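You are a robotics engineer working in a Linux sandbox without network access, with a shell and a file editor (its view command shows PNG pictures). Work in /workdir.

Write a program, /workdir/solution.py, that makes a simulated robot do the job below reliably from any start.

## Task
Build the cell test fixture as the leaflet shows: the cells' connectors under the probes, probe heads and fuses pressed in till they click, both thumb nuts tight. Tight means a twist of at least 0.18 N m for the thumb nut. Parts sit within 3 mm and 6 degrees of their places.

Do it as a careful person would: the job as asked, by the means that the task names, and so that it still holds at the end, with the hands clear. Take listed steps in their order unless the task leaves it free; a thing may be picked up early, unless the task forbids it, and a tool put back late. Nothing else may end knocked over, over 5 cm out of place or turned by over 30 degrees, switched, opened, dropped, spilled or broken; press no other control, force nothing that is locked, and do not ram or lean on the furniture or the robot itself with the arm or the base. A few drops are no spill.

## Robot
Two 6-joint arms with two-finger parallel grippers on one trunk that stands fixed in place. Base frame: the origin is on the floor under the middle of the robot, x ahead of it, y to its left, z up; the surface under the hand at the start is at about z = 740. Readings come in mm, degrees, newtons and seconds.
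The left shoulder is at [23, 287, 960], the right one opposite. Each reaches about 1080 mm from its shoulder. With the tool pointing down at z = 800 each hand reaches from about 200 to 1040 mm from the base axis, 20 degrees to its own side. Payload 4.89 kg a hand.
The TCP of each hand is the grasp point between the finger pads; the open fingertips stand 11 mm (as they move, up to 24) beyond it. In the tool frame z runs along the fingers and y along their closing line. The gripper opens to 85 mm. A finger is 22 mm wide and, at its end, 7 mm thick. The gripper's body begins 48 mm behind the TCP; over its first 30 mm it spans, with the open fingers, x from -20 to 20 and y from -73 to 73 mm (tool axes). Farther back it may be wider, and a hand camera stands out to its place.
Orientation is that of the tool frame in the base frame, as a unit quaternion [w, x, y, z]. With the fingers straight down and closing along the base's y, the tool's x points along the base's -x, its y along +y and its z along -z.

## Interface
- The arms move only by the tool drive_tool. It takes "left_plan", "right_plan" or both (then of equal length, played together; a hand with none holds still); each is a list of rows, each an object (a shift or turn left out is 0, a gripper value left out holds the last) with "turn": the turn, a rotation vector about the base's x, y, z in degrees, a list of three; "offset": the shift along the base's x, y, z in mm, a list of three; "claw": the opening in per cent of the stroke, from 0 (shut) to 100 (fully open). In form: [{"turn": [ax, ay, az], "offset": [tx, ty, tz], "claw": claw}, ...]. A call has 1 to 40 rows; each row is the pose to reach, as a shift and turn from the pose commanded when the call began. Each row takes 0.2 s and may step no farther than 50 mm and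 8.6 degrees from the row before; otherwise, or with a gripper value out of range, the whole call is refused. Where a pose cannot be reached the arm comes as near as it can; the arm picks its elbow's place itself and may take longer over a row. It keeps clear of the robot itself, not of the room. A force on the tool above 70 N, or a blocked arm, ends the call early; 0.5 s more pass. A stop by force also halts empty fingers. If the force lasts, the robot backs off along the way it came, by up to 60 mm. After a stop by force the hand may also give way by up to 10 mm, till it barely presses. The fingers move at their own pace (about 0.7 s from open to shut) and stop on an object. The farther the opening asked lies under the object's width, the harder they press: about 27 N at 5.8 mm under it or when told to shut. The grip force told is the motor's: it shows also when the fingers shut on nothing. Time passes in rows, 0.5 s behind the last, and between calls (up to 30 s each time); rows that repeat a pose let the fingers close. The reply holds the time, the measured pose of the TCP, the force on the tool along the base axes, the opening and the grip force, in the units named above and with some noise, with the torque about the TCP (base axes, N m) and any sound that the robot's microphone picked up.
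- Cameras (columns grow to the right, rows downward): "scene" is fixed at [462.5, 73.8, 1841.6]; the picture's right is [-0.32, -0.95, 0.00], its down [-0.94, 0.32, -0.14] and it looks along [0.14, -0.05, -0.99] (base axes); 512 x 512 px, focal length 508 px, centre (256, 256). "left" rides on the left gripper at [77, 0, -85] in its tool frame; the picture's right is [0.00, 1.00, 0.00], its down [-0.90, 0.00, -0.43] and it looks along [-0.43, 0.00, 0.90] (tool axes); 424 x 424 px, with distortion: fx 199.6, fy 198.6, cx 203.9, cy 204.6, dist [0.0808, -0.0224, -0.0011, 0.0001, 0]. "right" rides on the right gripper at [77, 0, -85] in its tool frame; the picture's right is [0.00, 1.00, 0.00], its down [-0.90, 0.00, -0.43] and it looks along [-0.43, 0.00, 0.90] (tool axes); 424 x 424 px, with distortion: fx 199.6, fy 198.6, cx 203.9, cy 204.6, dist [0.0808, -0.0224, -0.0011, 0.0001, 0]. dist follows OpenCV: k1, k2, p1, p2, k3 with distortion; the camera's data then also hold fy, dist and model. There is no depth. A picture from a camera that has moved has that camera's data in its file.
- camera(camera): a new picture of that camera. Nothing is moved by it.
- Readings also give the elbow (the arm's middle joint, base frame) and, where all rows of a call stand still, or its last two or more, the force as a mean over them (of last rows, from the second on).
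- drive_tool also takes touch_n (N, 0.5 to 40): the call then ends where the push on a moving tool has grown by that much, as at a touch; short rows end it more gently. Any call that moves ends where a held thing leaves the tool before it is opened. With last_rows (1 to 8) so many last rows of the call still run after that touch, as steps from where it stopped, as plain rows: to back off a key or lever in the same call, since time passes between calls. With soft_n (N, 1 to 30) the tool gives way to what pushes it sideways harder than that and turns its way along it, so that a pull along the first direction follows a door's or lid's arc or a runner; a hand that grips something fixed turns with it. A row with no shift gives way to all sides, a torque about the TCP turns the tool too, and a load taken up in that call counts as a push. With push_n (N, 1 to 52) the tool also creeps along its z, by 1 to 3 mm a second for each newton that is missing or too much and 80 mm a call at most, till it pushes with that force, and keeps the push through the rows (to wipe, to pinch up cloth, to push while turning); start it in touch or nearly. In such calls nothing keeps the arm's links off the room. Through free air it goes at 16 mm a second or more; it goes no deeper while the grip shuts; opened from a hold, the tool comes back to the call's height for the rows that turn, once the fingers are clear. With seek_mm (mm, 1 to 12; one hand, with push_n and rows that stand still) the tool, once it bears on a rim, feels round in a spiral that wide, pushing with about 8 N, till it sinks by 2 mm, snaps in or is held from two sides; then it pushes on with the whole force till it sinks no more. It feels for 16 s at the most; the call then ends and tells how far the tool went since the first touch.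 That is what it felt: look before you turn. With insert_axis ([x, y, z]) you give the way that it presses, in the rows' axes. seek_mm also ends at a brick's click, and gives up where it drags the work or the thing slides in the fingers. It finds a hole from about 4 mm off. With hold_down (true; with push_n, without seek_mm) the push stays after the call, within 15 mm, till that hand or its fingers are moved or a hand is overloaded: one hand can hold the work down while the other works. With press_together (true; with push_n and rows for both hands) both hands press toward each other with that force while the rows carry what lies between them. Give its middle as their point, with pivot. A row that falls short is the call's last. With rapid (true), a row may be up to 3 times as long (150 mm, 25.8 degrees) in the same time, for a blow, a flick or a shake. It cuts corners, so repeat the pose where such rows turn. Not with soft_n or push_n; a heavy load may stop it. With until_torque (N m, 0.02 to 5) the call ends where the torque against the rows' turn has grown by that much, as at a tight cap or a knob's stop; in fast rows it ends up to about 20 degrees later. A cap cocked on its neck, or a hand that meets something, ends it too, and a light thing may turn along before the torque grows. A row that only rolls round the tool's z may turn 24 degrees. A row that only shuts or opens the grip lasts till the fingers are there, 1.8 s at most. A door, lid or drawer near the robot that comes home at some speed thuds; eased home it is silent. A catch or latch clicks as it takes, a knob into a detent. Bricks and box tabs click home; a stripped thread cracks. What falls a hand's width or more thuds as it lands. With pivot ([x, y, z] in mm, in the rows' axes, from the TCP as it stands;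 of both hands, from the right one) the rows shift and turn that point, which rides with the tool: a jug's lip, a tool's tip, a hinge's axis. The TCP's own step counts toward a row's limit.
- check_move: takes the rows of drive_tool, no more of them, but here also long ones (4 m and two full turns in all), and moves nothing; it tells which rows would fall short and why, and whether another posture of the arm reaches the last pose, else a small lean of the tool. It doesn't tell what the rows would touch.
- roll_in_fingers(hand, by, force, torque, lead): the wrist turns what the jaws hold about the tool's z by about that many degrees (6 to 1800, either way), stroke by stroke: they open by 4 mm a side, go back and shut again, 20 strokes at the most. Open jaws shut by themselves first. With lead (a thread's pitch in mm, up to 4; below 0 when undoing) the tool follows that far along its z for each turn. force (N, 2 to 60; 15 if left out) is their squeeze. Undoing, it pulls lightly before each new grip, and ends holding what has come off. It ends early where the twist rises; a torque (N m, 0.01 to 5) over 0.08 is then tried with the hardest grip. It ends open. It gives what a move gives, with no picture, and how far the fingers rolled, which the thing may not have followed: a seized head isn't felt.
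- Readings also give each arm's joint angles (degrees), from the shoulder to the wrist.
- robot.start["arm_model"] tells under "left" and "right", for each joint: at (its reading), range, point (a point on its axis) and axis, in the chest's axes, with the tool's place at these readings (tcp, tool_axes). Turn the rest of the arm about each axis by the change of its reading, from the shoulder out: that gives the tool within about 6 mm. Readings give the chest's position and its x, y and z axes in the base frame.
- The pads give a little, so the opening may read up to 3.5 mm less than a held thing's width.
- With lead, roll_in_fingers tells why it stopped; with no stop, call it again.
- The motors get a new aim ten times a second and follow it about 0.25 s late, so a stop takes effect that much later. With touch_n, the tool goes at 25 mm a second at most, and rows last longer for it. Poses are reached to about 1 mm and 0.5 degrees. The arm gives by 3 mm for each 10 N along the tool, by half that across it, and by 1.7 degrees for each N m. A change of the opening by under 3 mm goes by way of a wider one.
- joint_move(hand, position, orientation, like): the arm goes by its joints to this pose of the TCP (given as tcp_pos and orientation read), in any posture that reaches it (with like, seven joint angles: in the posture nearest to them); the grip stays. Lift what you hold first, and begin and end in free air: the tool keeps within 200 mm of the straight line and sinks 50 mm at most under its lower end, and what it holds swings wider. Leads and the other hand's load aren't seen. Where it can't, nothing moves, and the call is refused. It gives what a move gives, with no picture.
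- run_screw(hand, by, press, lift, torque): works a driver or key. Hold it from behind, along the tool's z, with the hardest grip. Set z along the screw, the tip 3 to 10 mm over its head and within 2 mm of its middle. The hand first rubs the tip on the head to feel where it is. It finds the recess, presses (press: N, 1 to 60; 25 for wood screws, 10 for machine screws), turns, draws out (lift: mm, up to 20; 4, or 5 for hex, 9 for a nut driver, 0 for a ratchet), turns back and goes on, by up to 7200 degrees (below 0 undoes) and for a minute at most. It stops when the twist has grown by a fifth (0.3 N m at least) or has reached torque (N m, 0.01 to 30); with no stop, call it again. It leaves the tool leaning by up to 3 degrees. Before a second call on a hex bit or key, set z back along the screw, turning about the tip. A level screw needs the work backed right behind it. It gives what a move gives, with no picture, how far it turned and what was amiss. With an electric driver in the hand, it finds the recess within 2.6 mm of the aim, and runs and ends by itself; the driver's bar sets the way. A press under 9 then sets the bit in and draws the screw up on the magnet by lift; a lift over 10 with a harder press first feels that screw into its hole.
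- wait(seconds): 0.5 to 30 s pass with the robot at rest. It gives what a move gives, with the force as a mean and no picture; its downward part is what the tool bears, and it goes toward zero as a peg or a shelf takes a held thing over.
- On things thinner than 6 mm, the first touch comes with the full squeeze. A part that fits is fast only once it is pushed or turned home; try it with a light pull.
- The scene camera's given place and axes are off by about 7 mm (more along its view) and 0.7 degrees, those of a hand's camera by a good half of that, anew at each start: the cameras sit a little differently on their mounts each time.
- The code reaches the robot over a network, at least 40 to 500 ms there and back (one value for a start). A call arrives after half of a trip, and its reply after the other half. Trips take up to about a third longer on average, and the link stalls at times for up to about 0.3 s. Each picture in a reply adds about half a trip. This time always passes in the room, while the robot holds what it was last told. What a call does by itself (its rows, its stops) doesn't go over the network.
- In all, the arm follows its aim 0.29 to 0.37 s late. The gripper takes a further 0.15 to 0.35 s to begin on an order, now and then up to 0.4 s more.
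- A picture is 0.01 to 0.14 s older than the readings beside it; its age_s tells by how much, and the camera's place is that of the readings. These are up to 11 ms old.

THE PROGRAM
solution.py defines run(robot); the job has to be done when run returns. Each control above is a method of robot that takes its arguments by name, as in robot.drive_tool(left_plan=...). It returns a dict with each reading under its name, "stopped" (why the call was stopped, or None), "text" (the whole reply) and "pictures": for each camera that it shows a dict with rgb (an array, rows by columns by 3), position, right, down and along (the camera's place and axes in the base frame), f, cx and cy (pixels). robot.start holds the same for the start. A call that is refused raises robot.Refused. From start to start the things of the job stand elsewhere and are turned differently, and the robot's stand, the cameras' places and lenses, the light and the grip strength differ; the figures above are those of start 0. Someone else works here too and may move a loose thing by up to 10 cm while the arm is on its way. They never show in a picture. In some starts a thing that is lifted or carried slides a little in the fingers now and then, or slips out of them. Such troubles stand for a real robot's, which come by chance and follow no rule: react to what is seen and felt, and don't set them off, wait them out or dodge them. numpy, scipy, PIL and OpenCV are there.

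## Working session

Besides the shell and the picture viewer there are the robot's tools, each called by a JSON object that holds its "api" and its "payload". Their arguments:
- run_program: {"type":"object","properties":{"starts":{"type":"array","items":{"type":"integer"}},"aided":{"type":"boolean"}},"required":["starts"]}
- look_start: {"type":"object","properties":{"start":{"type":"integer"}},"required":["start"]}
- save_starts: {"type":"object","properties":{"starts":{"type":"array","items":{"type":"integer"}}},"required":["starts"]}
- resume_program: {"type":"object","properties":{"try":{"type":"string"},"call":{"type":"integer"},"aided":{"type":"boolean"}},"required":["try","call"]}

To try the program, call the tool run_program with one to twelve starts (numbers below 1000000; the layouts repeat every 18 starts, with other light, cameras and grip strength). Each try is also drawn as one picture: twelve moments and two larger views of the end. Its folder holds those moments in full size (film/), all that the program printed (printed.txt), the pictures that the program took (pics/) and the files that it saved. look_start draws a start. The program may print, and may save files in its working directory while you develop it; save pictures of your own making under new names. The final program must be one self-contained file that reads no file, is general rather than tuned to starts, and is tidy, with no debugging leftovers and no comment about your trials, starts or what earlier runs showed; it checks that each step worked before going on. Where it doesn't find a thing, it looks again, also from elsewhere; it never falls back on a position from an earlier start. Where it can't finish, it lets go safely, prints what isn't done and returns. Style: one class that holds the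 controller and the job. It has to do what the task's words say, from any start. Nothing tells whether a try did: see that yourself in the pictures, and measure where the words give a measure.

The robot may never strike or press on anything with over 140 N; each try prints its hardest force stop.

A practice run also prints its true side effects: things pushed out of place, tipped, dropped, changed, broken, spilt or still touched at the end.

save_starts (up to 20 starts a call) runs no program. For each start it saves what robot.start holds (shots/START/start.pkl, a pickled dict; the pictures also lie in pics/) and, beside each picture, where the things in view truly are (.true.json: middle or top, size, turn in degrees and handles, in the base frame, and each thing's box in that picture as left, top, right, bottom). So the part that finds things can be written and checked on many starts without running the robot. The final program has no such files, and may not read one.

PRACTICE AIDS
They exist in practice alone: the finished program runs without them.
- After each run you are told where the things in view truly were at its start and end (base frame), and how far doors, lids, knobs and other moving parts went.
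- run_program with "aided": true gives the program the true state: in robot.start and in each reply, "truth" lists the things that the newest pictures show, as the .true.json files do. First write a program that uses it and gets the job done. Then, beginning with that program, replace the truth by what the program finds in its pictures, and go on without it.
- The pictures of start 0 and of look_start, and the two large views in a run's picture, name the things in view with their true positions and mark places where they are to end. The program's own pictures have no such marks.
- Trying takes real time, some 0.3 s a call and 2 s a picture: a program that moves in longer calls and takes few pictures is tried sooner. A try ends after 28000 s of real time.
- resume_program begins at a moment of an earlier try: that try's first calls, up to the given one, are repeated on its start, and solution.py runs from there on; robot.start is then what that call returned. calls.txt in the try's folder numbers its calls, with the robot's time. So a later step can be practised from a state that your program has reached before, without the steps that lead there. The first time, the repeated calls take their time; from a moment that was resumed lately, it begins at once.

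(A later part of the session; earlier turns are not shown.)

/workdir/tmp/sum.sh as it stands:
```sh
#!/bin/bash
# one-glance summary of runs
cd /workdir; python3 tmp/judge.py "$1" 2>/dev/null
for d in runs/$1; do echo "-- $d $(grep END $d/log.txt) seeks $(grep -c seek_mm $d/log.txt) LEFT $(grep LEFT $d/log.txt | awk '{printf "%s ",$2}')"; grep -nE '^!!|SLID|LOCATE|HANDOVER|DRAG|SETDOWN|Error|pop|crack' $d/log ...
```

{"api": "run_program", "payload": {"starts": [46,30,31,33,34,35], "aided": true}}

```text
start 46: the program ran to its end; ended at 1425 s after 518 calls; force stops 0; side effects: none; picture: runs/022_start46/film.png
truly, at the start (base frame, mm): fixture base middle [803.0, 140.0, 776.0], turned -90.0 degrees; long cell nest middle [738.0, 325.0, 747.0], turned -148.0 degrees; long reference cell middle [943.0, 426.0, 756.0], turned -9.0 degrees; short cell nest middle [620.0, 79.0, 747.0], turned 104.0 degrees; short reference cell middle [929.0, 341.0, 756.0], turned -9.0 degrees; probe bar middle [943.0, 107.0, 749.0], turned 113.0 degrees; spacer sleeve middle [647.0, 167.0, 753.0], turned -1.0 degrees; clamp bush middle [821.0, -173.0, 745.0], turned -50.0 degrees; spacer sleeve middle [838.0, -50.0, 753.0], turned 94.0 degrees; clamp bush middle [819.0, -103.0, 745.0], turned -69.0 degrees; thumb nut middle [582.0, -57.0, 750.0], turned 62.0 degrees; probe head middle [926.0, -190.0, 759.0], turned -12.0 degrees; thumb nut middle [674.0, -33.0, 750.0], turned -49.0 degrees; probe head middle [835.0, -246.0, 759.0], turned -101.0 degrees; red fuse plug middle [667.0, -227.0, 755.0], turned -84.0 degrees; yellow fuse plug middle [794.0, -296.0, 755.0], turned 111.0 degrees
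truly, at the end (base frame, mm): fixture base middle [803.0, 140.0, 776.0], turned -90.0 degrees; long cell nest middle [812.0, 185.0, 765.0], turned -90.0 degrees; long reference cell middle [812.0, 185.0, 769.0], turned 0.0 degrees; short cell nest middle [827.0, 117.0, 765.0], turned 90.0 degrees; short reference cell middle [827.0, 117.0, 769.0], turned 0.0 degrees; probe bar middle [845.0, 139.0, 793.0], turned 90.0 degrees; spacer sleeve middle [845.0, 230.0, 771.0], turned -61.0 degrees; clamp bush middle [844.0, 230.0, 799.0], turned -21.0 degrees; spacer sleeve middle [846.0, 50.0, 771.0], turned 93.0 degrees; clamp bush middle [845.0, 50.0, 799.0], turned -97.0 degrees; thumb nut middle [845.0, 230.0, 814.0], turned 98.0 degrees; probe head middle [845.0, 105.0, 791.0], turned 89.0 degrees; thumb nut middle [845.0, 50.0, 814.0], turned -44.0 degrees; probe head middle [845.0, 173.0, 791.0], turned -90.0 degrees; red fuse plug middle [758.0, 99.0, 776.0], turned -90.0 degrees; yellow fuse plug middle [758.0, 58.0, 776.0], turned -90.0 degrees
The fixture is built.

start 30: the program ran to its end; ended at 1235 s after 505 calls; force stops 0; side effects: none; picture: runs/022_start30/film.png
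truly, at the start (base frame, mm): fixture base middle [703.0, 140.0, 776.0], turned -90.0 degrees; long cell nest middle [684.0, 425.0, 747.0], turned 154.0 degrees; long reference cell middle [798.0, 401.0, 756.0], turned 3.0 degrees; short cell nest middle [493.0, 124.0, 747.0], turned -28.0 degrees; short reference cell middle [802.0, 315.0, 756.0], turned 3.0 degrees; probe bar middle [819.0, 142.0, 749.0], turned -96.0 degrees; spacer sleeve middle [703.0, -148.0, 753.0], turned 166.0 degrees; clamp bush middle [575.0, 72.0, 745.0], turned -152.0 degrees; spacer sleeve middle [788.0, -49.0, 753.0], turned 126.0 degrees; clamp bush middle [819.0, -224.0, 745.0], turned -139.0 degrees; thumb nut middle [721.0, -38.0, 750.0], turned -179.0 degrees; probe head middle [566.0, 201.0, 759.0], turned 16.0 degrees; thumb nut middle [591.0, -251.0, 750.0], turned 97.0 degrees; probe head middle [780.0, -125.0, 759.0], turned 88.0 degrees; red fuse plug middle [845.0, -130.0, 755.0], turned -60.0 degrees; yellow fuse plug middle [712.0, -250.0, 755.0], turned 105.0 degrees
truly, at the end (base frame, mm): fixture base middle [702.0, 140.0, 776.0], turned -90.0 degrees; long cell nest middle [712.0, 185.0, 765.0], turned 90.0 degrees; long reference cell middle [711.0, 185.0, 769.0], turned 0.0 degrees; short cell nest middle [727.0, 117.0, 765.0], turned -90.0 degrees; short reference cell middle [727.0, 117.0, 769.0], turned 0.0 degrees; probe bar middle [745.0, 140.0, 793.0], turned -90.0 degrees; spacer sleeve middle [745.0, 50.0, 771.0], turned 134.0 degrees; clamp bush middle [744.0, 230.0, 799.0], turned -122.0 degrees; spacer sleeve middle [745.0, 230.0, 771.0], turned 126.0 degrees; thumb nut middle [745.0, 50.0, 814.0], turned -174.0 degrees; probe head middle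 [745.0, 174.0, 791.0], turned -90.0 degrees; thumb nut middle [745.0, 230.0, 814.0], turned 104.0 degrees; probe head middle [745.0, 106.0, 791.0], turned 90.0 degrees; red fuse plug middle [658.0, 100.0, 776.0], turned -90.0 degrees; yellow fuse plug middle [658.0, 58.0, 776.0], turned -90.0 degrees
The fixture is built.

start 31: the program ran to its end; ended at 1110 s after 457 calls; force stops 0; side effects: none; picture: runs/022_start31/film.png
truly, at the start (base frame, mm): fixture base middle [703.0, 140.0, 776.0], turned -90.0 degrees; long cell nest middle [641.0, 393.0, 747.0], turned -103.0 degrees; long reference cell middle [847.0, 448.0, 756.0], turned -4.0 degrees; short cell nest middle [527.0, 247.0, 747.0], turned 7.0 degrees; short reference cell middle [841.0, 363.0, 756.0], turned -4.0 degrees; probe bar middle [870.0, 167.0, 749.0], turned -91.0 degrees; spacer sleeve middle [665.0, -3.0, 753.0], turned 31.0 degrees; clamp bush middle [582.0, 10.0, 745.0], turned -89.0 degrees; spacer sleeve middle [502.0, 42.0, 753.0], turned -156.0 degrees; clamp bush middle [759.0, -196.0, 745.0], turned 161.0 degrees; thumb nut middle [879.0, -101.0, 750.0], turned 13.0 degrees; probe head middle [804.0, 45.0, 759.0], turned -115.0 degrees; thumb nut middle [850.0, -232.0, 750.0], turned 153.0 degrees; probe head middle [732.0, -340.0, 759.0], turned -97.0 degrees; red fuse plug middle [621.0, -34.0, 755.0], turned -138.0 degrees; yellow fuse plug middle [753.0, -217.0, 755.0], turned 137.0 degrees
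truly, at the end (base frame, mm): fixture base middle [702.0, 140.0, 776.0], turned -90.0 degrees; long cell nest middle [712.0, 185.0, 765.0], turned -90.0 degrees; long reference cell middle [712.0, 185.0, 769.0], turned 0.0 degrees; short cell nest middle [727.0, 117.0, 765.0], turned 90.0 degrees; short reference cell middle [726.0, 117.0, 769.0], turned 0.0 degrees; probe bar middle [745.0, 139.0, 793.0], turned -90.0 degrees; spacer sleeve middle [746.0, 230.0, 771.0], turned 32.0 degrees; clamp bush middle [745.0, 230.0, 799.0], turned -68.0 degrees; thumb nut middle [745.0, 230.0, 814.0], turned 49.0 degrees; probe head middle [745.0, 173.0, 791.0], turned 90.0 degrees; thumb nut middle [745.0, 50.0, 814.0], turned -167.0 degrees; probe head middle [745.0, 105.0, 791.0], turned -90.0 degrees; red fuse plug middle [658.0, 100.0, 776.0], turned -90.0 degrees; yellow fuse plug middle [658.0, 58.0, 776.0], turned -91.0 degrees
The fixture is built.

start 33: the program ran to its end; ended at 1100 s after 405 calls; force stops 0; side effects: none; picture: runs/022_start33/film.png
truly, at the start (base frame, mm): fixture base middle [653.0, 90.0, 776.0], turned -90.0 degrees; long cell nest middle [455.0, 142.0, 747.0], turned 71.0 degrees; long reference cell middle [763.0, 425.0, 756.0], turned 5.0 degrees; short cell nest middle [560.0, 378.0, 747.0], turned 11.0 degrees; short reference cell middle [770.0, 339.0, 756.0], turned 5.0 degrees; probe bar middle [776.0, 100.0, 749.0], turned -84.0 degrees; spacer sleeve middle [853.0, -208.0, 753.0], turned -160.0 degrees; clamp bush middle [713.0, -253.0, 745.0], turned -106.0 degrees; spacer sleeve middle [514.0, -17.0, 753.0], turned 85.0 degrees; clamp bush middle [779.0, -189.0, 745.0], turned 109.0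 degrees; thumb nut middle [508.0, -191.0, 750.0], turned 160.0 degrees; probe head middle [491.0, 38.0, 759.0], turned -155.0 degrees; thumb nut middle [832.0, 128.0, 750.0], turned 12.0 degrees; probe head middle [724.0, -207.0, 759.0], turned 28.0 degrees; red fuse plug middle [587.0, -61.0, 755.0], turned -178.0 degrees; yellow fuse plug middle [673.0, -328.0, 755.0], turned 54.0 degrees
truly, at the end (base frame, mm): fixture base middle [653.0, 90.0, 776.0], turned -90.0 degrees; long cell nest middle [662.0, 135.0, 765.0], turned 90.0 degrees; long reference cell middle [662.0, 135.0, 769.0], turned 0.0 degrees; short cell nest middle [677.0, 67.0, 765.0], turned 90.0 degrees; short reference cell middle [677.0, 67.0, 769.0], turned 0.0 degrees; probe bar middle [696.0, 90.0, 793.0], turned -90.0 degrees; spacer sleeve middle [695.0, 0.0, 771.0], turned -126.0 degrees; clamp bush middle [695.0, 180.0, 799.0], turned -81.0 degrees; spacer sleeve middle [695.0, 180.0, 771.0], turned 84.0 degrees; thumb nut middle [695.0, 0.0, 814.0], turned -163.0 degrees; probe head middle [696.0, 56.0, 791.0], turned -90.0 degrees; thumb nut middle [695.0, 180.0, 814.0], turned 13.0 degrees; probe head middle [696.0, 124.0, 791.0], turned 90.0 degrees; red fuse plug middle [608.0, 49.0, 776.0], turned -90.0 degrees; yellow fuse plug middle [608.0, 8.0, 776.0], turned 91.0 degrees; parts holder middle [600.0, -185.0, 753.0], turned -90.0 degrees
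The fixture is built.

start 34: the program ran to its end; ended at 1154 s after 450 calls; force stops 0; side effects: none; picture: runs/022_start34/film.png
truly, at the start (base frame, mm): fixture base middle [753.0, 40.0, 776.0], turned -90.0 degrees; long cell nest middle [557.0, 300.0, 747.0], turned 145.0 degrees; long reference cell middle [828.0, 347.0, 756.0], turned 4.0 degrees; short cell nest middle [698.0, 225.0, 747.0], turned 5.0 degrees; short reference cell middle [833.0, 261.0, 756.0], turned 4.0 degrees; probe bar middle [881.0, 6.0, 749.0], turned -85.0 degrees; spacer sleeve middle [887.0, -187.0, 753.0], turned -110.0 degrees; clamp bush middle [532.0, 5.0, 745.0], turned 54.0 degrees; spacer sleeve middle [757.0, -130.0, 753.0], turned -132.0 degrees; clamp bush middle [621.0, -233.0, 745.0], turned -59.0 degrees; thumb nut middle [939.0, -290.0, 750.0], turned 52.0 degrees; probe head middle [634.0, 44.0, 759.0], turned -38.0 degrees; thumb nut middle [763.0, -290.0, 750.0], turned 142.0 degrees; probe head middle [838.0, -350.0, 759.0], turned 143.0 degrees; red fuse plug middle [845.0, -290.0, 755.0], turned -9.0 degrees; yellow fuse plug middle [931.0, -144.0, 755.0], turned -175.0 degrees
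truly, at the end (base frame, mm): fixture base middle [752.0, 40.0, 776.0], turned -90.0 degrees; long cell nest middle [762.0, 85.0, 765.0], turned 90.0 degrees; long reference cell middle [762.0, 84.0, 769.0], turned 0.0 degrees; short cell nest middle [777.0, 17.0, 765.0], turned 90.0 degrees; short reference cell middle [776.0, 17.0, 769.0], turned 0.0 degrees; probe bar middle [795.0, 39.0, 793.0], turned -90.0 degrees; spacer sleeve middle [795.0, 129.0, 771.0], turned -66.0 degrees; clamp bush middle [795.0, 130.0, 799.0], turned 83.0 degrees; spacer sleeve middle [795.0, -51.0, 771.0], turned -162.0 degrees; clamp bush middle [795.0, -51.0, 799.0], turned -55.0 degrees; thumb nut middle [795.0, 130.0, 814.0], turned 119.0 degrees; probe head middle [795.0, 73.0, 791.0], turned -90.0 degrees; thumb nut middle [795.0, -50.0, 814.0], turned 169.0 degrees; probe head middle [795.0, 5.0, 791.0], turned -90.0 degrees; red fuse plug middle [708.0, 0.0, 776.0], turned 90.0 degrees; yellow fuse plug middle [708.0, -42.0, 776.0], turned -90.0 degrees
The fixture is built.

start 35: the program ran to its end; ended at 1103 s after 446 calls; force stops 0; side effects: none; picture: runs/022_start35/film.png
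truly, at the start (base frame, mm): fixture base middle [624.0, 144.0, 776.0], turned -90.0 degrees; long cell nest middle [616.0, 382.0, 747.0], turned 5.0 degrees; long reference cell middle [761.0, 477.0, 756.0], turned -16.0 degrees; short cell nest middle [386.0, 242.0, 747.0], turned -118.0 degrees; short reference cell middle [737.0, 394.0, 756.0], turned -16.0 degrees; probe bar middle [755.0, 194.0, 749.0], turned -99.0 degrees; spacer sleeve middle [665.0, -125.0, 753.0], turned -14.0 degrees; clamp bush middle [634.0, -284.0, 745.0], turned 152.0 degrees; spacer sleeve middle [715.0, -59.0, 753.0], turned 178.0 degrees; clamp bush middle [724.0, -148.0, 745.0], turned -118.0 degrees; thumb nut middle [485.0, 161.0, 750.0], turned 38.0 degrees; probe head middle [549.0, -16.0, 759.0], turned 35.0 degrees; thumb nut middle [479.0, 65.0, 750.0], turned -114.0 degrees; probe head middle [666.0, -231.0, 759.0], turned 155.0 degrees; red fuse plug middle [800.0, -171.0, 755.0], turned -63.0 degrees; yellow fuse plug middle [835.0, -107.0, 755.0], turned -88.0 degrees
truly, at the end (base frame, mm): fixture base middle [624.0, 144.0, 776.0], turned -90.0 degrees; long cell nest middle [634.0, 189.0, 765.0], turned -90.0 degrees; long reference cell middle [633.0, 189.0, 769.0], turned 0.0 degrees; short cell nest middle [648.0, 121.0, 765.0], turned -90.0 degrees; short reference cell middle [648.0, 121.0, 769.0], turned -1.0 degrees; probe bar middle [666.0, 144.0, 793.0], turned 90.0 degrees; spacer sleeve middle [666.0, 54.0, 771.0], turned -45.0 degrees; clamp bush middle [666.0, 234.0, 799.0], turned -122.0 degrees; spacer sleeve middle [666.0, 234.0, 771.0], turned 141.0 degrees; clamp bush middle [665.0, 53.0, 799.0], turned -86.0 degrees; thumb nut middle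 [666.0, 54.0, 814.0], turned 43.0 degrees; probe head middle [666.0, 178.0, 791.0], turned 89.0 degrees; thumb nut middle [666.0, 234.0, 814.0], turned -81.0 degrees; probe head middle [666.0, 110.0, 791.0], turned -90.0 degrees; red fuse plug middle [579.0, 104.0, 776.0], turned 90.0 degrees; yellow fuse plug middle [579.0, 62.0, 776.0], turned -90.0 degrees
The fixture is built.
```

```bash
cd /workdir && cat tmp/judge.py && tmp/sum.sh '022_*' 170
```

```text
exec(open('/workdir/tmp/off.py').read())
HZ={'long nest':765,'short nest':765,'long cell':769,'short cell':769,'sleeve':771,'bar':793,'probe head':791,'bush':799,'thumb nut':814,'red fuse':776,'yellow fuse':776}
def judge(T):
    b=[t for t in T if t['name']=='fixture base'][0]; B=shift(*b['centre'][:2],740)@turn(z=b['yaw']); out=[]; bad=False
    for k,seat,_ in STEPS:
        c=[t for t in T if t['name']==NAMES.get(k.name,k.name)]
        if not c: out.append(f'{k.name}:?'); continue
        S=B@seat; t=min(c,key=lambda t:length(t['centre'][:2]-S[:2,3])); e=carry(inverse(B),t['centre'])[:2]-seat[:2,3]
        if length(e)>60 and t['centre'][2]==HZ[k.name]: continue
        yaw=wrapped((t['yaw']-yaw_of(S))*360/k.symmetry)*k.symmetry/360 if k.symmetry else 0
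        dz=t['centre'][2]-HZ[k.name]; w=length(e)>2.6 or abs(dz)>0.5+(k in CELLS) or abs(yaw)>4 or t['tilt']>2; bad|=w
        if w or k.radius>25: out.append(f"{'**' if w else ''}{k.name[:7]} {r(e)} z{dz:.0f} y{yaw:.0f} t{t['tilt']}")
    return ('BAD ' if bad else 'ok  ')+' | '.join(out)
if __name__=='__main__':
    for f in sorted(glob.glob(f'/workdir/runs/{sys.argv[1]}/fits.pkl')):
        F=pickle.load(open(f,'rb')); T={}
        end=f.replace('fits','end')
        T=pickle.load(open(end,'rb')) if os.path.exists(end) else F[-1]['truth']
        print(f.split('/')[-2],judge(T))
022_start30 ok  long ne 0.0,0.5 z0 y0 t0 | short n 0.4,0.5 z0 y0 t0 | long ce 0.0,-0.5 z0 y0 t0 | short c 0.4,0.5 z0 y0 t0 | bar 0.0,0.5 z0 y0 t0
022_start31 ok  long ne 0.0,0.5 z0 y0 t0 | short n 0.4,0.5 z0 y0 t0 | long ce 0.0,0.5 z0 y0 t0 | short c 0.4,-0.5 z0 y0 t0 | bar 1.0,0.5 z0 y0 t0
022_start33 ok  long ne -0.0,-0.5 z0 y0 t0 | short n 0.4,-0.5 z0 y0 t0 | long ce -0.0,-0.5 z0 y0 t0 | short c 0.4,-0.5 z0 y0 t0 | bar 0.0,0.5 z0 y0 t0
022_start34 ok  long ne 0.0,0.5 z0 y0 t0 | short n 0.4,0.5 z0 y0 t0 | long ce 1.0,0.5 z0 y0 t0 | short c 0.4,-0.5 z0 y0 t0 | bar 1.0,0.5 z0 y0 t0
022_start35 ok  long ne 0.0,0.5 z0 y0 t0 | short n 0.4,-0.5 z0 y0 t0 | long ce 0.0,-0.5 z0 y0 t0 | short c 0.4,-0.5 z0 y-1 t0 | bar 0.0,-0.5 z0 y0 t0
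022_start46 ok  long ne 0.0,-0.5 z0 y0 t0 | short n 0.4,-0.5 z0 y0 t0 | long ce 0.0,-0.5 z0 y0 t0 | short c 0.4,-0.5 z0 y0 t0 | bar 1.0,-0.5 z0 y0 t0
-- runs/022_start30 END calls 504 cpu 168 seeks 0 LEFT -0.1 1.0 -0.3 -0.7 0.3 0.5 0.2 0.7 0.3 0.2 0.3 0.9 0.4 -0.2 0.9 
92:!! long nest: it slipped out of the fingers
101:  LOCATE True (686.8,422.5,739.7 y158.4 t0.0) err -0.2,-0.5,-0.1 yaw 0.4 tilt 0
116:!! long nest: it slipped out of the fingers
125:  LOCATE True (686.6,421.7,740.1 y157.7 t0.0) err -0.4,-0.3,0.3 yaw -0.3 tilt 0
137:!! long nest: it slipped out of the fingers
146:  LOCATE True (688.7,422.3,740.2 y158.0 t0.0) err -0.3,0.3,0.4 yaw 0.0 tilt 0
158:!! long nest: it slipped out of the fingers
167:  LOCATE True (687.2,422.0,740.0 y154.6 t0.0) err 0.2,-0.0,0.2 yaw -0.4 tilt 0
272:  SLID -0.4,0.0,2.0 0.0,-0.6,0.1 err 0.9,-0.5,-0.7 yaw 0.1 tilt 1
273:!! short cell: it has slid in the fingers
-- runs/022_start31 END calls 456 cpu 99 seeks 0 LEFT 0.6 0.4 0.8 1.2 0.6 0.7 0.6 0.4 -0.1 -0.6 -0.0 2.7 -0.5 3.6 0.1 1.2 
-- runs/022_start33 END calls 404 cpu 96 seeks 0 LEFT -0.5 0.8 0.2 0.3 0.1 0.5 -0.2 -0.2 0.4 -0.1 0.1 1.1 3.2 -0.5 1.1 
-- runs/022_start34 END calls 449 cpu 99 seeks 0 LEFT -0.3 0.5 0.6 0.6 -0.1 -0.4 -0.2 -0.0 0.7 -0.5 0.3 2.4 -0.8 3.0 -0.2 0.6 
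337:  SLID -0.0,-0.0,2.7 0.0,-0.0,-0.0 err 0.1,0.1,0.4 yaw 0.4 tilt 1
338:!! probe head: it has slid in the fingers
-- runs/022_start35 END calls 445 cpu 103 seeks 0 LEFT -0.1 0.0 1.4 0.0 -0.1 0.1 0.2 -0.6 -0.2 -0.4 0.2 2.6 2.1 -0.6 -0.6 
117:!! short nest: it is not quite where it was
-- runs/022_start46 END calls 517 cpu 164 seeks 0 LEFT -0.0 0.6 2.4 -0.1 0.4 0.1 0.2 0.1 0.0 -0.3 0.7 -0.1 -0.3 2.2 1.4 -0.3 0.1 
155:!! long cell: it slipped out of the fingers
163:  LOCATE True (848.9,274.9,743.8 y-14.9 t178.8) err -0.1,-0.1,-0.6 yaw -0.9 tilt 180
165:  DRAG 164 left (902.0,260.8,764.1 y-104.9 t180.0) [-67.63540744  18.04027884   0.        ] 5s
174:!! long cell: no hand could take it where it lay
186:  LOCATE True (785.7,291.5,744.4 y-14.4 t180.0) err -0.3,-0.5,-0.1 yaw 0.6 tilt 180
198:  HANDOVER
```

```bash
cd /workdir && sed -n 72,182p runs/022_start30/log.txt | grep -v "search\|n2 claw100" | cut -c1-230
```

```text
== long nest at #65 t=146.4 cpu 34
  PLAN left (0, 48.5, 4.5, 0, 1.5) open 14 lean 0/0 from (684.1,425.7,740.2 y155.9 t0.0) 0s
  #66 l driv n9 -17.9,287.2,-0.2  -> 683.9,426.9,909.4 F -0.7,0.3,-0.2 T 0.04,0.00,0.00 w 84.9 0.1 
  #67 l driv n4 0.1,-0.6,-103.7  -> 684.2,424.8,804.9 F -1.3,-0.2,0.6 T 0.00,0.00,-0.02 w 84.9 0.1 
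  #68 l driv n2 claw74  -> 684.2,424.9,804.9 F 0.6,0.6,-0.5 T -0.02,0.00,-0.02 w 62.7 0.1 
    fit long nest v69 (683.4,424.7,740.2 y154.3 t0.0) sup 0.89 d 1.2,0.2,-0.0 rot 0.0,-0.0,1.6 err -0.6,-0.3,0.4 yaw 0.3 tilt 0
  #70 l driv n2 -0.7,-0.6,-27.2  -> 683.3,424.6,777.6 F 0.4,0.4,0.2 T -0.01,-0.02,0.00 w 62.7 0.2 
    fit long nest v71 (683.7,424.8,740.3 y154.2 t0.0) sup 0.86 d -0.2,-0.2,-0.1 rot 0.0,-0.0,0.1 err -0.3,-0.2,0.5 yaw 0.2 tilt 0
  #72 l driv n2 0.3,0.1,-14.1 {'touch_n': 6} -> 683.1,424.8,763.0 F 0.2,-0.2,-0.1 T 0.02,-0.01,0.03 w 62.7 0.1 
  #73 l driv n2 claw0  -> 683.2,424.7,763.3 F -0.7,-0.4,0.5 T 0.02,-0.03,0.03 w 48.5 28.0 
    GRIP long nest v74 (683.1,424.6,740.1 y154.2 t0.1) sup 0.96 d 0.3,0.1,0.2 rot -0.0,-0.2,-0.1 err 0.1,-0.4,0.3 yaw 0.2 tilt 0
  PLACE base (-45.0,9.5,18.0 y180.0 t0.0) 0s
  #75 l driv n3 -0.2,-0.0,54.9  -> 683.8,424.3,819.2 F -0.9,0.1,0.2 T 0.00,-0.03,-0.01 w 0.0 22.6 stopped in row 3 (left hand): the held thing left the tool; the commanded pose is now the measured one
!! long nest: it slipped out of the fingers
== long nest at #75 t=178.1 cpu 36
  #77 l driv n23 -0.1,-0.0,20.1  -> 684.7,424.5,839.7 F -0.1,-0.4,-0.3 T -0.02,-0.02,0.01 w 85.4 0.1 
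  #78 l driv n2 -0.0,-0.0,0.9  -> 684.9,424.6,840.6 F 0.7,-0.2,0.4 T -0.03,0.01,0.02 w 85.4 0.1 
  #80 l driv n18 -0.6,-0.2,-0.2  -> 682.9,424.5,839.9 F 1.3,0.6,0.1 T 0.00,-0.03,0.00 w 85.4 0.0 
  #82 l driv n17 0.4,-0.1,0.2  -> 683.8,424.2,840.1 F 0.7,0.0,-0.8 T 0.03,-0.01,-0.02 w 85.4 0.0 
    recognise 12s sup 0.92
  LOCATE True (686.8,422.5,739.7 y158.4 t0.0) err -0.2,-0.5,-0.1 yaw 0.4 tilt 0
  PLAN left (0, 48.5, 4.5, 0, 1.5) open 14 lean 0/0 from (686.8,422.5,739.7 y158.4 t0.0) 0s
  #84 l driv n10 3.0,-1.8,-34.3  -> 686.7,423.1,805.2 F -1.0,0.7,-0.2 T 0.00,0.02,0.03 w 85.4 0.2 
  #85 l driv n2 claw74  -> 686.7,423.2,805.2 F 0.6,0.1,-0.4 T -0.03,0.02,0.00 w 63.4 0.1 
    fit long nest v86 (686.4,422.8,740.2 y158.4 t0.0) sup 0.89 d -0.2,0.4,-0.5 rot -0.0,0.0,0.0 err -0.6,-0.2,0.4 yaw 0.4 tilt 0
  #87 l driv n2 -0.3,-0.1,-27.3  -> 685.8,422.5,777.5 F -1.2,-0.9,0.4 T 0.00,-0.01,0.00 w 63.4 0.1 
    fit long nest v88 (686.8,422.8,740.2 y158.4 t0.0) sup 0.87 d -0.1,-0.3,-0.0 rot 0.0,-0.0,-0.0 err -0.2,-0.2,0.4 yaw 0.4 tilt 0
  #89 l driv n2 0.6,0.1,-14.1 {'touch_n': 6} -> 687.4,423.0,763.9 F -0.6,-0.2,-0.4 T -0.01,0.01,-0.04 w 63.4 0.1 
  #90 l driv n2 -0.3,-0.1,-0.7 {'touch_n': 6} -> 687.4,423.0,764.0 F -0.4,0.3,0.1 T 0.03,0.03,0.01 w 63.4 0.0 
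  #91 l driv n2 -0.3,-0.1,-1.3 {'touch_n': 6} -> 686.8,422.1,762.1 F 0.1,-0.3,0.1 T 0.02,0.01,0.01 w 63.4 0.1 
  #92 l driv n2 claw0  -> 686.8,422.1,762.1 F -0.2,-0.2,-0.3 T -0.04,0.01,0.05 w 48.5 27.9 
    GRIP long nest v93 (686.9,422.6,740.1 y158.2 t0.3) sup 0.86 d 0.1,0.1,0.1 rot -0.0,0.1,-0.3 err -0.1,0.6,0.3 yaw 0.2 tilt 0
  PLACE base (-45.0,9.5,18.0 y180.0 t0.0) 0s
  #94 l driv n3 0.0,-0.3,55.3  -> 686.2,421.3,817.2 F -0.3,-0.4,-0.4 T -0.01,0.01,0.02 w 48.5 27.6 
  #95 l driv n3 -0.3,-0.4,49.9  -> 685.9,421.7,867.8 F 0.5,-0.1,1.2 T 0.00,0.00,-0.01 w 0.0 23.0 stopped in row 3 (left hand): the held thing left the tool; the commanded pose is now the measured one
!! long nest: it slipped out of the fingers
== long nest at #95 t=224.9 cpu 51
  #97 l driv n23 0.1,0.4,-25.3  -> 685.3,422.1,842.5 F 0.8,-0.2,0.2 T 0.00,0.03,-0.01 w 85.3 0.2 
  #98 l driv n3 0.0,0.0,-2.3  -> 686.0,421.6,839.4 F 0.9,0.1,0.4 T 0.01,0.00,-0.02 w 85.3 0.1 
  #100 l driv n18 0.0,0.3,0.4  -> 685.6,422.2,840.4 F 0.1,-1.1,0.1 T 0.01,0.00,0.03 w 85.3 0.0 
  #102 l driv n18 0.2,-0.0,-0.1  -> 685.8,422.2,840.5 F 0.0,0.3,-0.8 T 0.02,-0.01,-0.03 w 85.3 0.0 
    recognise 12s sup 0.92
  LOCATE True (686.6,421.7,740.1 y157.7 t0.0) err -0.4,-0.3,0.3 yaw -0.3 tilt 0
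  PLAN left (0, 48.5, 4.5, 0, 1.5) open 14 lean 0/0 from (686.6,421.7,740.1 y157.7 t0.0) 0s
  #104 l driv n10 0.7,-0.5,-34.5  -> 686.4,420.7,806.0 F 0.4,0.0,0.0 T 0.02,-0.04,0.01 w 85.3 0.0 
  #105 l driv n2 claw74  -> 686.4,420.7,805.9 F 0.0,-0.6,-0.1 T 0.01,-0.02,0.01 w 62.3 0.1 
    fit long nest v106 (686.3,421.7,740.4 y157.7 t0.0) sup 0.85 d 0.0,0.2,-0.3 rot -0.0,-0.0,0.0 err -0.7,-0.3,0.6 yaw -0.3 tilt 0
  #107 l driv n2 -0.1,0.6,-27.4  -> 686.0,422.4,778.2 F 0.9,0.4,-0.1 T 0.02,-0.01,0.00 w 62.3 0.0 
    fit long nest v108 (686.4,422.0,740.2 y157.7 t0.0) sup 0.90 d -0.3,0.1,0.2 rot 0.0,-0.0,-0.0 err -0.6,-0.0,0.4 yaw -0.3 tilt 0
  #109 l driv n2 0.2,-0.1,-14.6 {'touch_n': 6} -> 686.3,422.1,763.5 F -0.6,-0.2,0.4 T 0.00,-0.02,0.03 w 62.3 0.1 
  #110 l driv n2 claw0  -> 686.4,421.9,764.0 F -0.2,0.0,-0.4 T -0.02,0.01,-0.01 w 48.4 27.1 
    GRIP long nest v111 (686.3,421.9,740.2 y157.6 t0.2) sup 0.93 d 0.1,0.1,-0.0 rot -0.0,-0.0,0.1 err 0.3,-0.1,0.4 yaw -0.4 tilt 1
  PLACE base (-45.0,9.5,18.0 y180.0 t0.0) 0s
  #112 l driv n3 0.0,-0.0,55.3  -> 686.6,422.1,820.0 F 0.2,-0.2,-0.1 T 0.01,0.02,0.01 w 0.1 22.6 stopped in row 3 (left hand): the held thing left the tool; the commanded pose is now the measured one
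!! long nest: it slipped out of the fingers
== long nest at #112 t=270.2 cpu 67
  #114 l driv n23 -0.1,0.0,18.5  -> 686.1,421.4,838.1 F 0.3,-0.7,-0.3 T 0.00,-0.01,0.01 w 85.2 0.2 
  #115 l driv n3 -0.0,0.0,1.7  -> 685.8,422.8,840.3 F -0.8,0.8,-0.1 T 0.01,0.01,0.00 w 85.2 0.0 
  #117 l driv n17 0.3,-0.3,-0.0  -> 687.3,421.5,840.8 F -0.1,-0.8,0.4 T -0.02,0.03,-0.01 w 85.2 0.1 
  #119 l driv n18 -0.4,0.3,-0.3  -> 686.1,422.1,839.6 F -0.3,-0.4,0.5 T 0.02,0.00,-0.02 w 85.2 0.1 
    recognise 15s sup 0.91
  LOCATE True (688.7,422.3,740.2 y158.0 t0.0) err -0.3,0.3,0.4 yaw 0.0 tilt 0
  PLAN left (0, 48.5, 4.5, 0, 1.5) open 14 lean 0/0 from (688.7,422.3,740.2 y158.0 t0.0) 0s
  #121 l driv n10 2.4,0.2,-34.1  -> 688.5,422.3,805.9 F -1.0,0.1,0.5 T 0.01,0.01,-0.03 w 85.2 0.0 
  #122 l driv n2 claw74  -> 688.5,422.3,805.9 F 0.5,-0.3,-0.3 T 0.00,-0.06,-0.03 w 62.8 0.0 
    fit long nest v123 (688.6,422.5,740.1 y158.1 t0.0) sup 0.89 d -0.2,0.2,0.1 rot 0.0,0.0,-0.1 err -0.4,0.5,0.3 yaw 0.1 tilt 0
  #124 l driv n2 -0.0,0.2,-27.7  -> 689.0,423.0,777.9 F -0.3,1.5,-0.4 T 0.02,0.00,-0.01 w 62.8 0.1 
    fit long nest v125 (688.6,422.4,740.2 y158.1 t0.0) sup 0.88 d 0.1,-0.0,-0.1 rot -0.0,0.0,0.0 err -0.4,0.4,0.4 yaw 0.1 tilt 0
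  #126 l driv n2 -0.2,-0.4,-14.3 {'touch_n': 6} -> 688.8,422.1,763.2 F 0.0,-0.7,0.0 T 0.00,-0.01,0.00 w 62.8 0.2 
  #127 l driv n2 claw0  -> 688.8,422.4,763.3 F -0.1,0.3,-0.5 T -0.01,-0.03,0.06 w 48.5 27.5 
    GRIP long nest v128 (688.8,422.5,740.2 y158.0 t0.2) sup 0.97 d -0.2,0.1,0.0 rot 0.0,-0.1,-0.2 err -0.2,0.5,0.4 yaw 0.0 tilt 0
  PLACE base (-45.0,9.5,18.0 y180.0 t0.0) 0s
  #129 l driv n3 0.1,0.0,55.0  -> 688.8,422.2,820.0 F -0.7,0.3,0.1 T -0.04,-0.02,0.01 w 37.5 0.0 
!! long nest: it slipped out of the fingers
== long nest at #129 t=316.8 cpu 86
  #131 l driv n23 0.0,0.1,18.5  -> 689.2,422.4,837.0 F 0.2,0.0,-0.1 T -0.01,0.02,-0.03 w 85.1 0.1 
  #132 l driv n3 0.0,0.0,1.7  -> 689.5,422.2,838.9 F -0.3,0.0,-0.4 T 0.02,0.02,-0.01 w 85.1 0.1 
  #134 l driv n18 -0.4,0.1,0.7  -> 687.8,422.6,839.6 F 1.1,0.1,1.4 T 0.02,0.02,-0.01 w 85.1 0.0 
  #136 l driv n18 0.5,-0.1,0.3  -> 689.4,422.2,839.8 F 0.6,1.2,0.7 T -0.02,0.03,-0.01 w 85.1 0.1 
    recognise 10s sup 0.91
  LOCATE True (687.2,422.0,740.0 y154.6 t0.0) err 0.2,-0.0,0.2 yaw -0.4 tilt 0
  PLAN left (0, 48.5, 4.5, 0, 1.5) open 14 lean 0/0 from (687.2,422.0,740.0 y154.6 t0.0) 0s
  #138 l driv n11 -1.9,-0.3,-34.2  -> 687.1,422.1,805.2 F 0.3,0.5,0.9 T -0.02,0.00,0.00 w 85.1 0.1 
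  #139 l driv n2 claw74  -> 687.1,422.1,805.2 F -0.6,-1.1,0.4 T 0.02,0.05,0.05 w 62.5 0.0 
    fit long nest v140 (686.8,422.1,740.2 y154.6 t0.0) sup 0.88 d 0.1,0.4,-0.2 rot 0.0,0.0,-0.0 err -0.2,0.1,0.4 yaw -0.4 tilt 0
  #141 l driv n2 -0.3,0.1,-27.3  -> 686.0,421.9,778.0 F 0.4,0.5,0.3 T 0.00,-0.01,0.00 w 62.5 0.1 
    fit long nest v142 (686.8,422.2,740.2 y154.6 t0.0) sup 0.85 d -0.1,0.1,0.0 rot 0.0,0.0,-0.0 err -0.2,0.2,0.4 yaw -0.4 tilt 0
  #143 l driv n2 0.3,0.2,-14.4 {'touch_n': 6} -> 687.5,422.5,764.5 F -1.1,-0.5,1.1 T -0.01,0.00,-0.01 w 62.5 0.1 
  #144 l driv n2 -0.4,-0.1,-1.0 {'touch_n': 6} -> 686.2,422.0,762.3 F 0.3,-0.5,0.4 T -0.02,0.01,0.03 w 62.5 0.1 
  #145 l driv n2 claw0  -> 686.5,422.5,762.5 F 0.3,0.5,-0.6 T 0.00,-0.07,0.05 w 48.4 27.4 
    GRIP long nest v146 (686.6,423.0,740.2 y154.7 t0.1) sup 0.96 d -0.6,0.1,0.0 rot 0.0,-0.1,0.1 err -0.4,-0.0,0.4 yaw -0.3 tilt 0
  PLACE base (-45.0,9.5,18.0 y180.0 t0.0) 0s
  #147 l driv n3 -0.1,0.1,54.8  -> 686.3,421.5,818.2 F -0.6,0.5,-0.8 T 0.02,0.02,0.03 w 48.4 27.8 
  #148 l driv n3 -0.1,-0.5,50.3  -> 685.8,420.4,868.6 F -0.2,-0.7,-1.4 T 0.03,-0.02,0.01 w 48.4 27.9 
  #149 l driv n10 25.4,-236.2,-0.2  -> 711.5,185.0,867.4 F -0.7,-0.3,0.2 T -0.01,0.00,-0.03 w 48.4 27.1 
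  #150 l driv n3 -0.0,-0.1,-50.3  -> 712.5,184.8,819.3 F 0.1,0.0,0.2 T -0.01,0.03,0.01 w 48.4 27.6 
```

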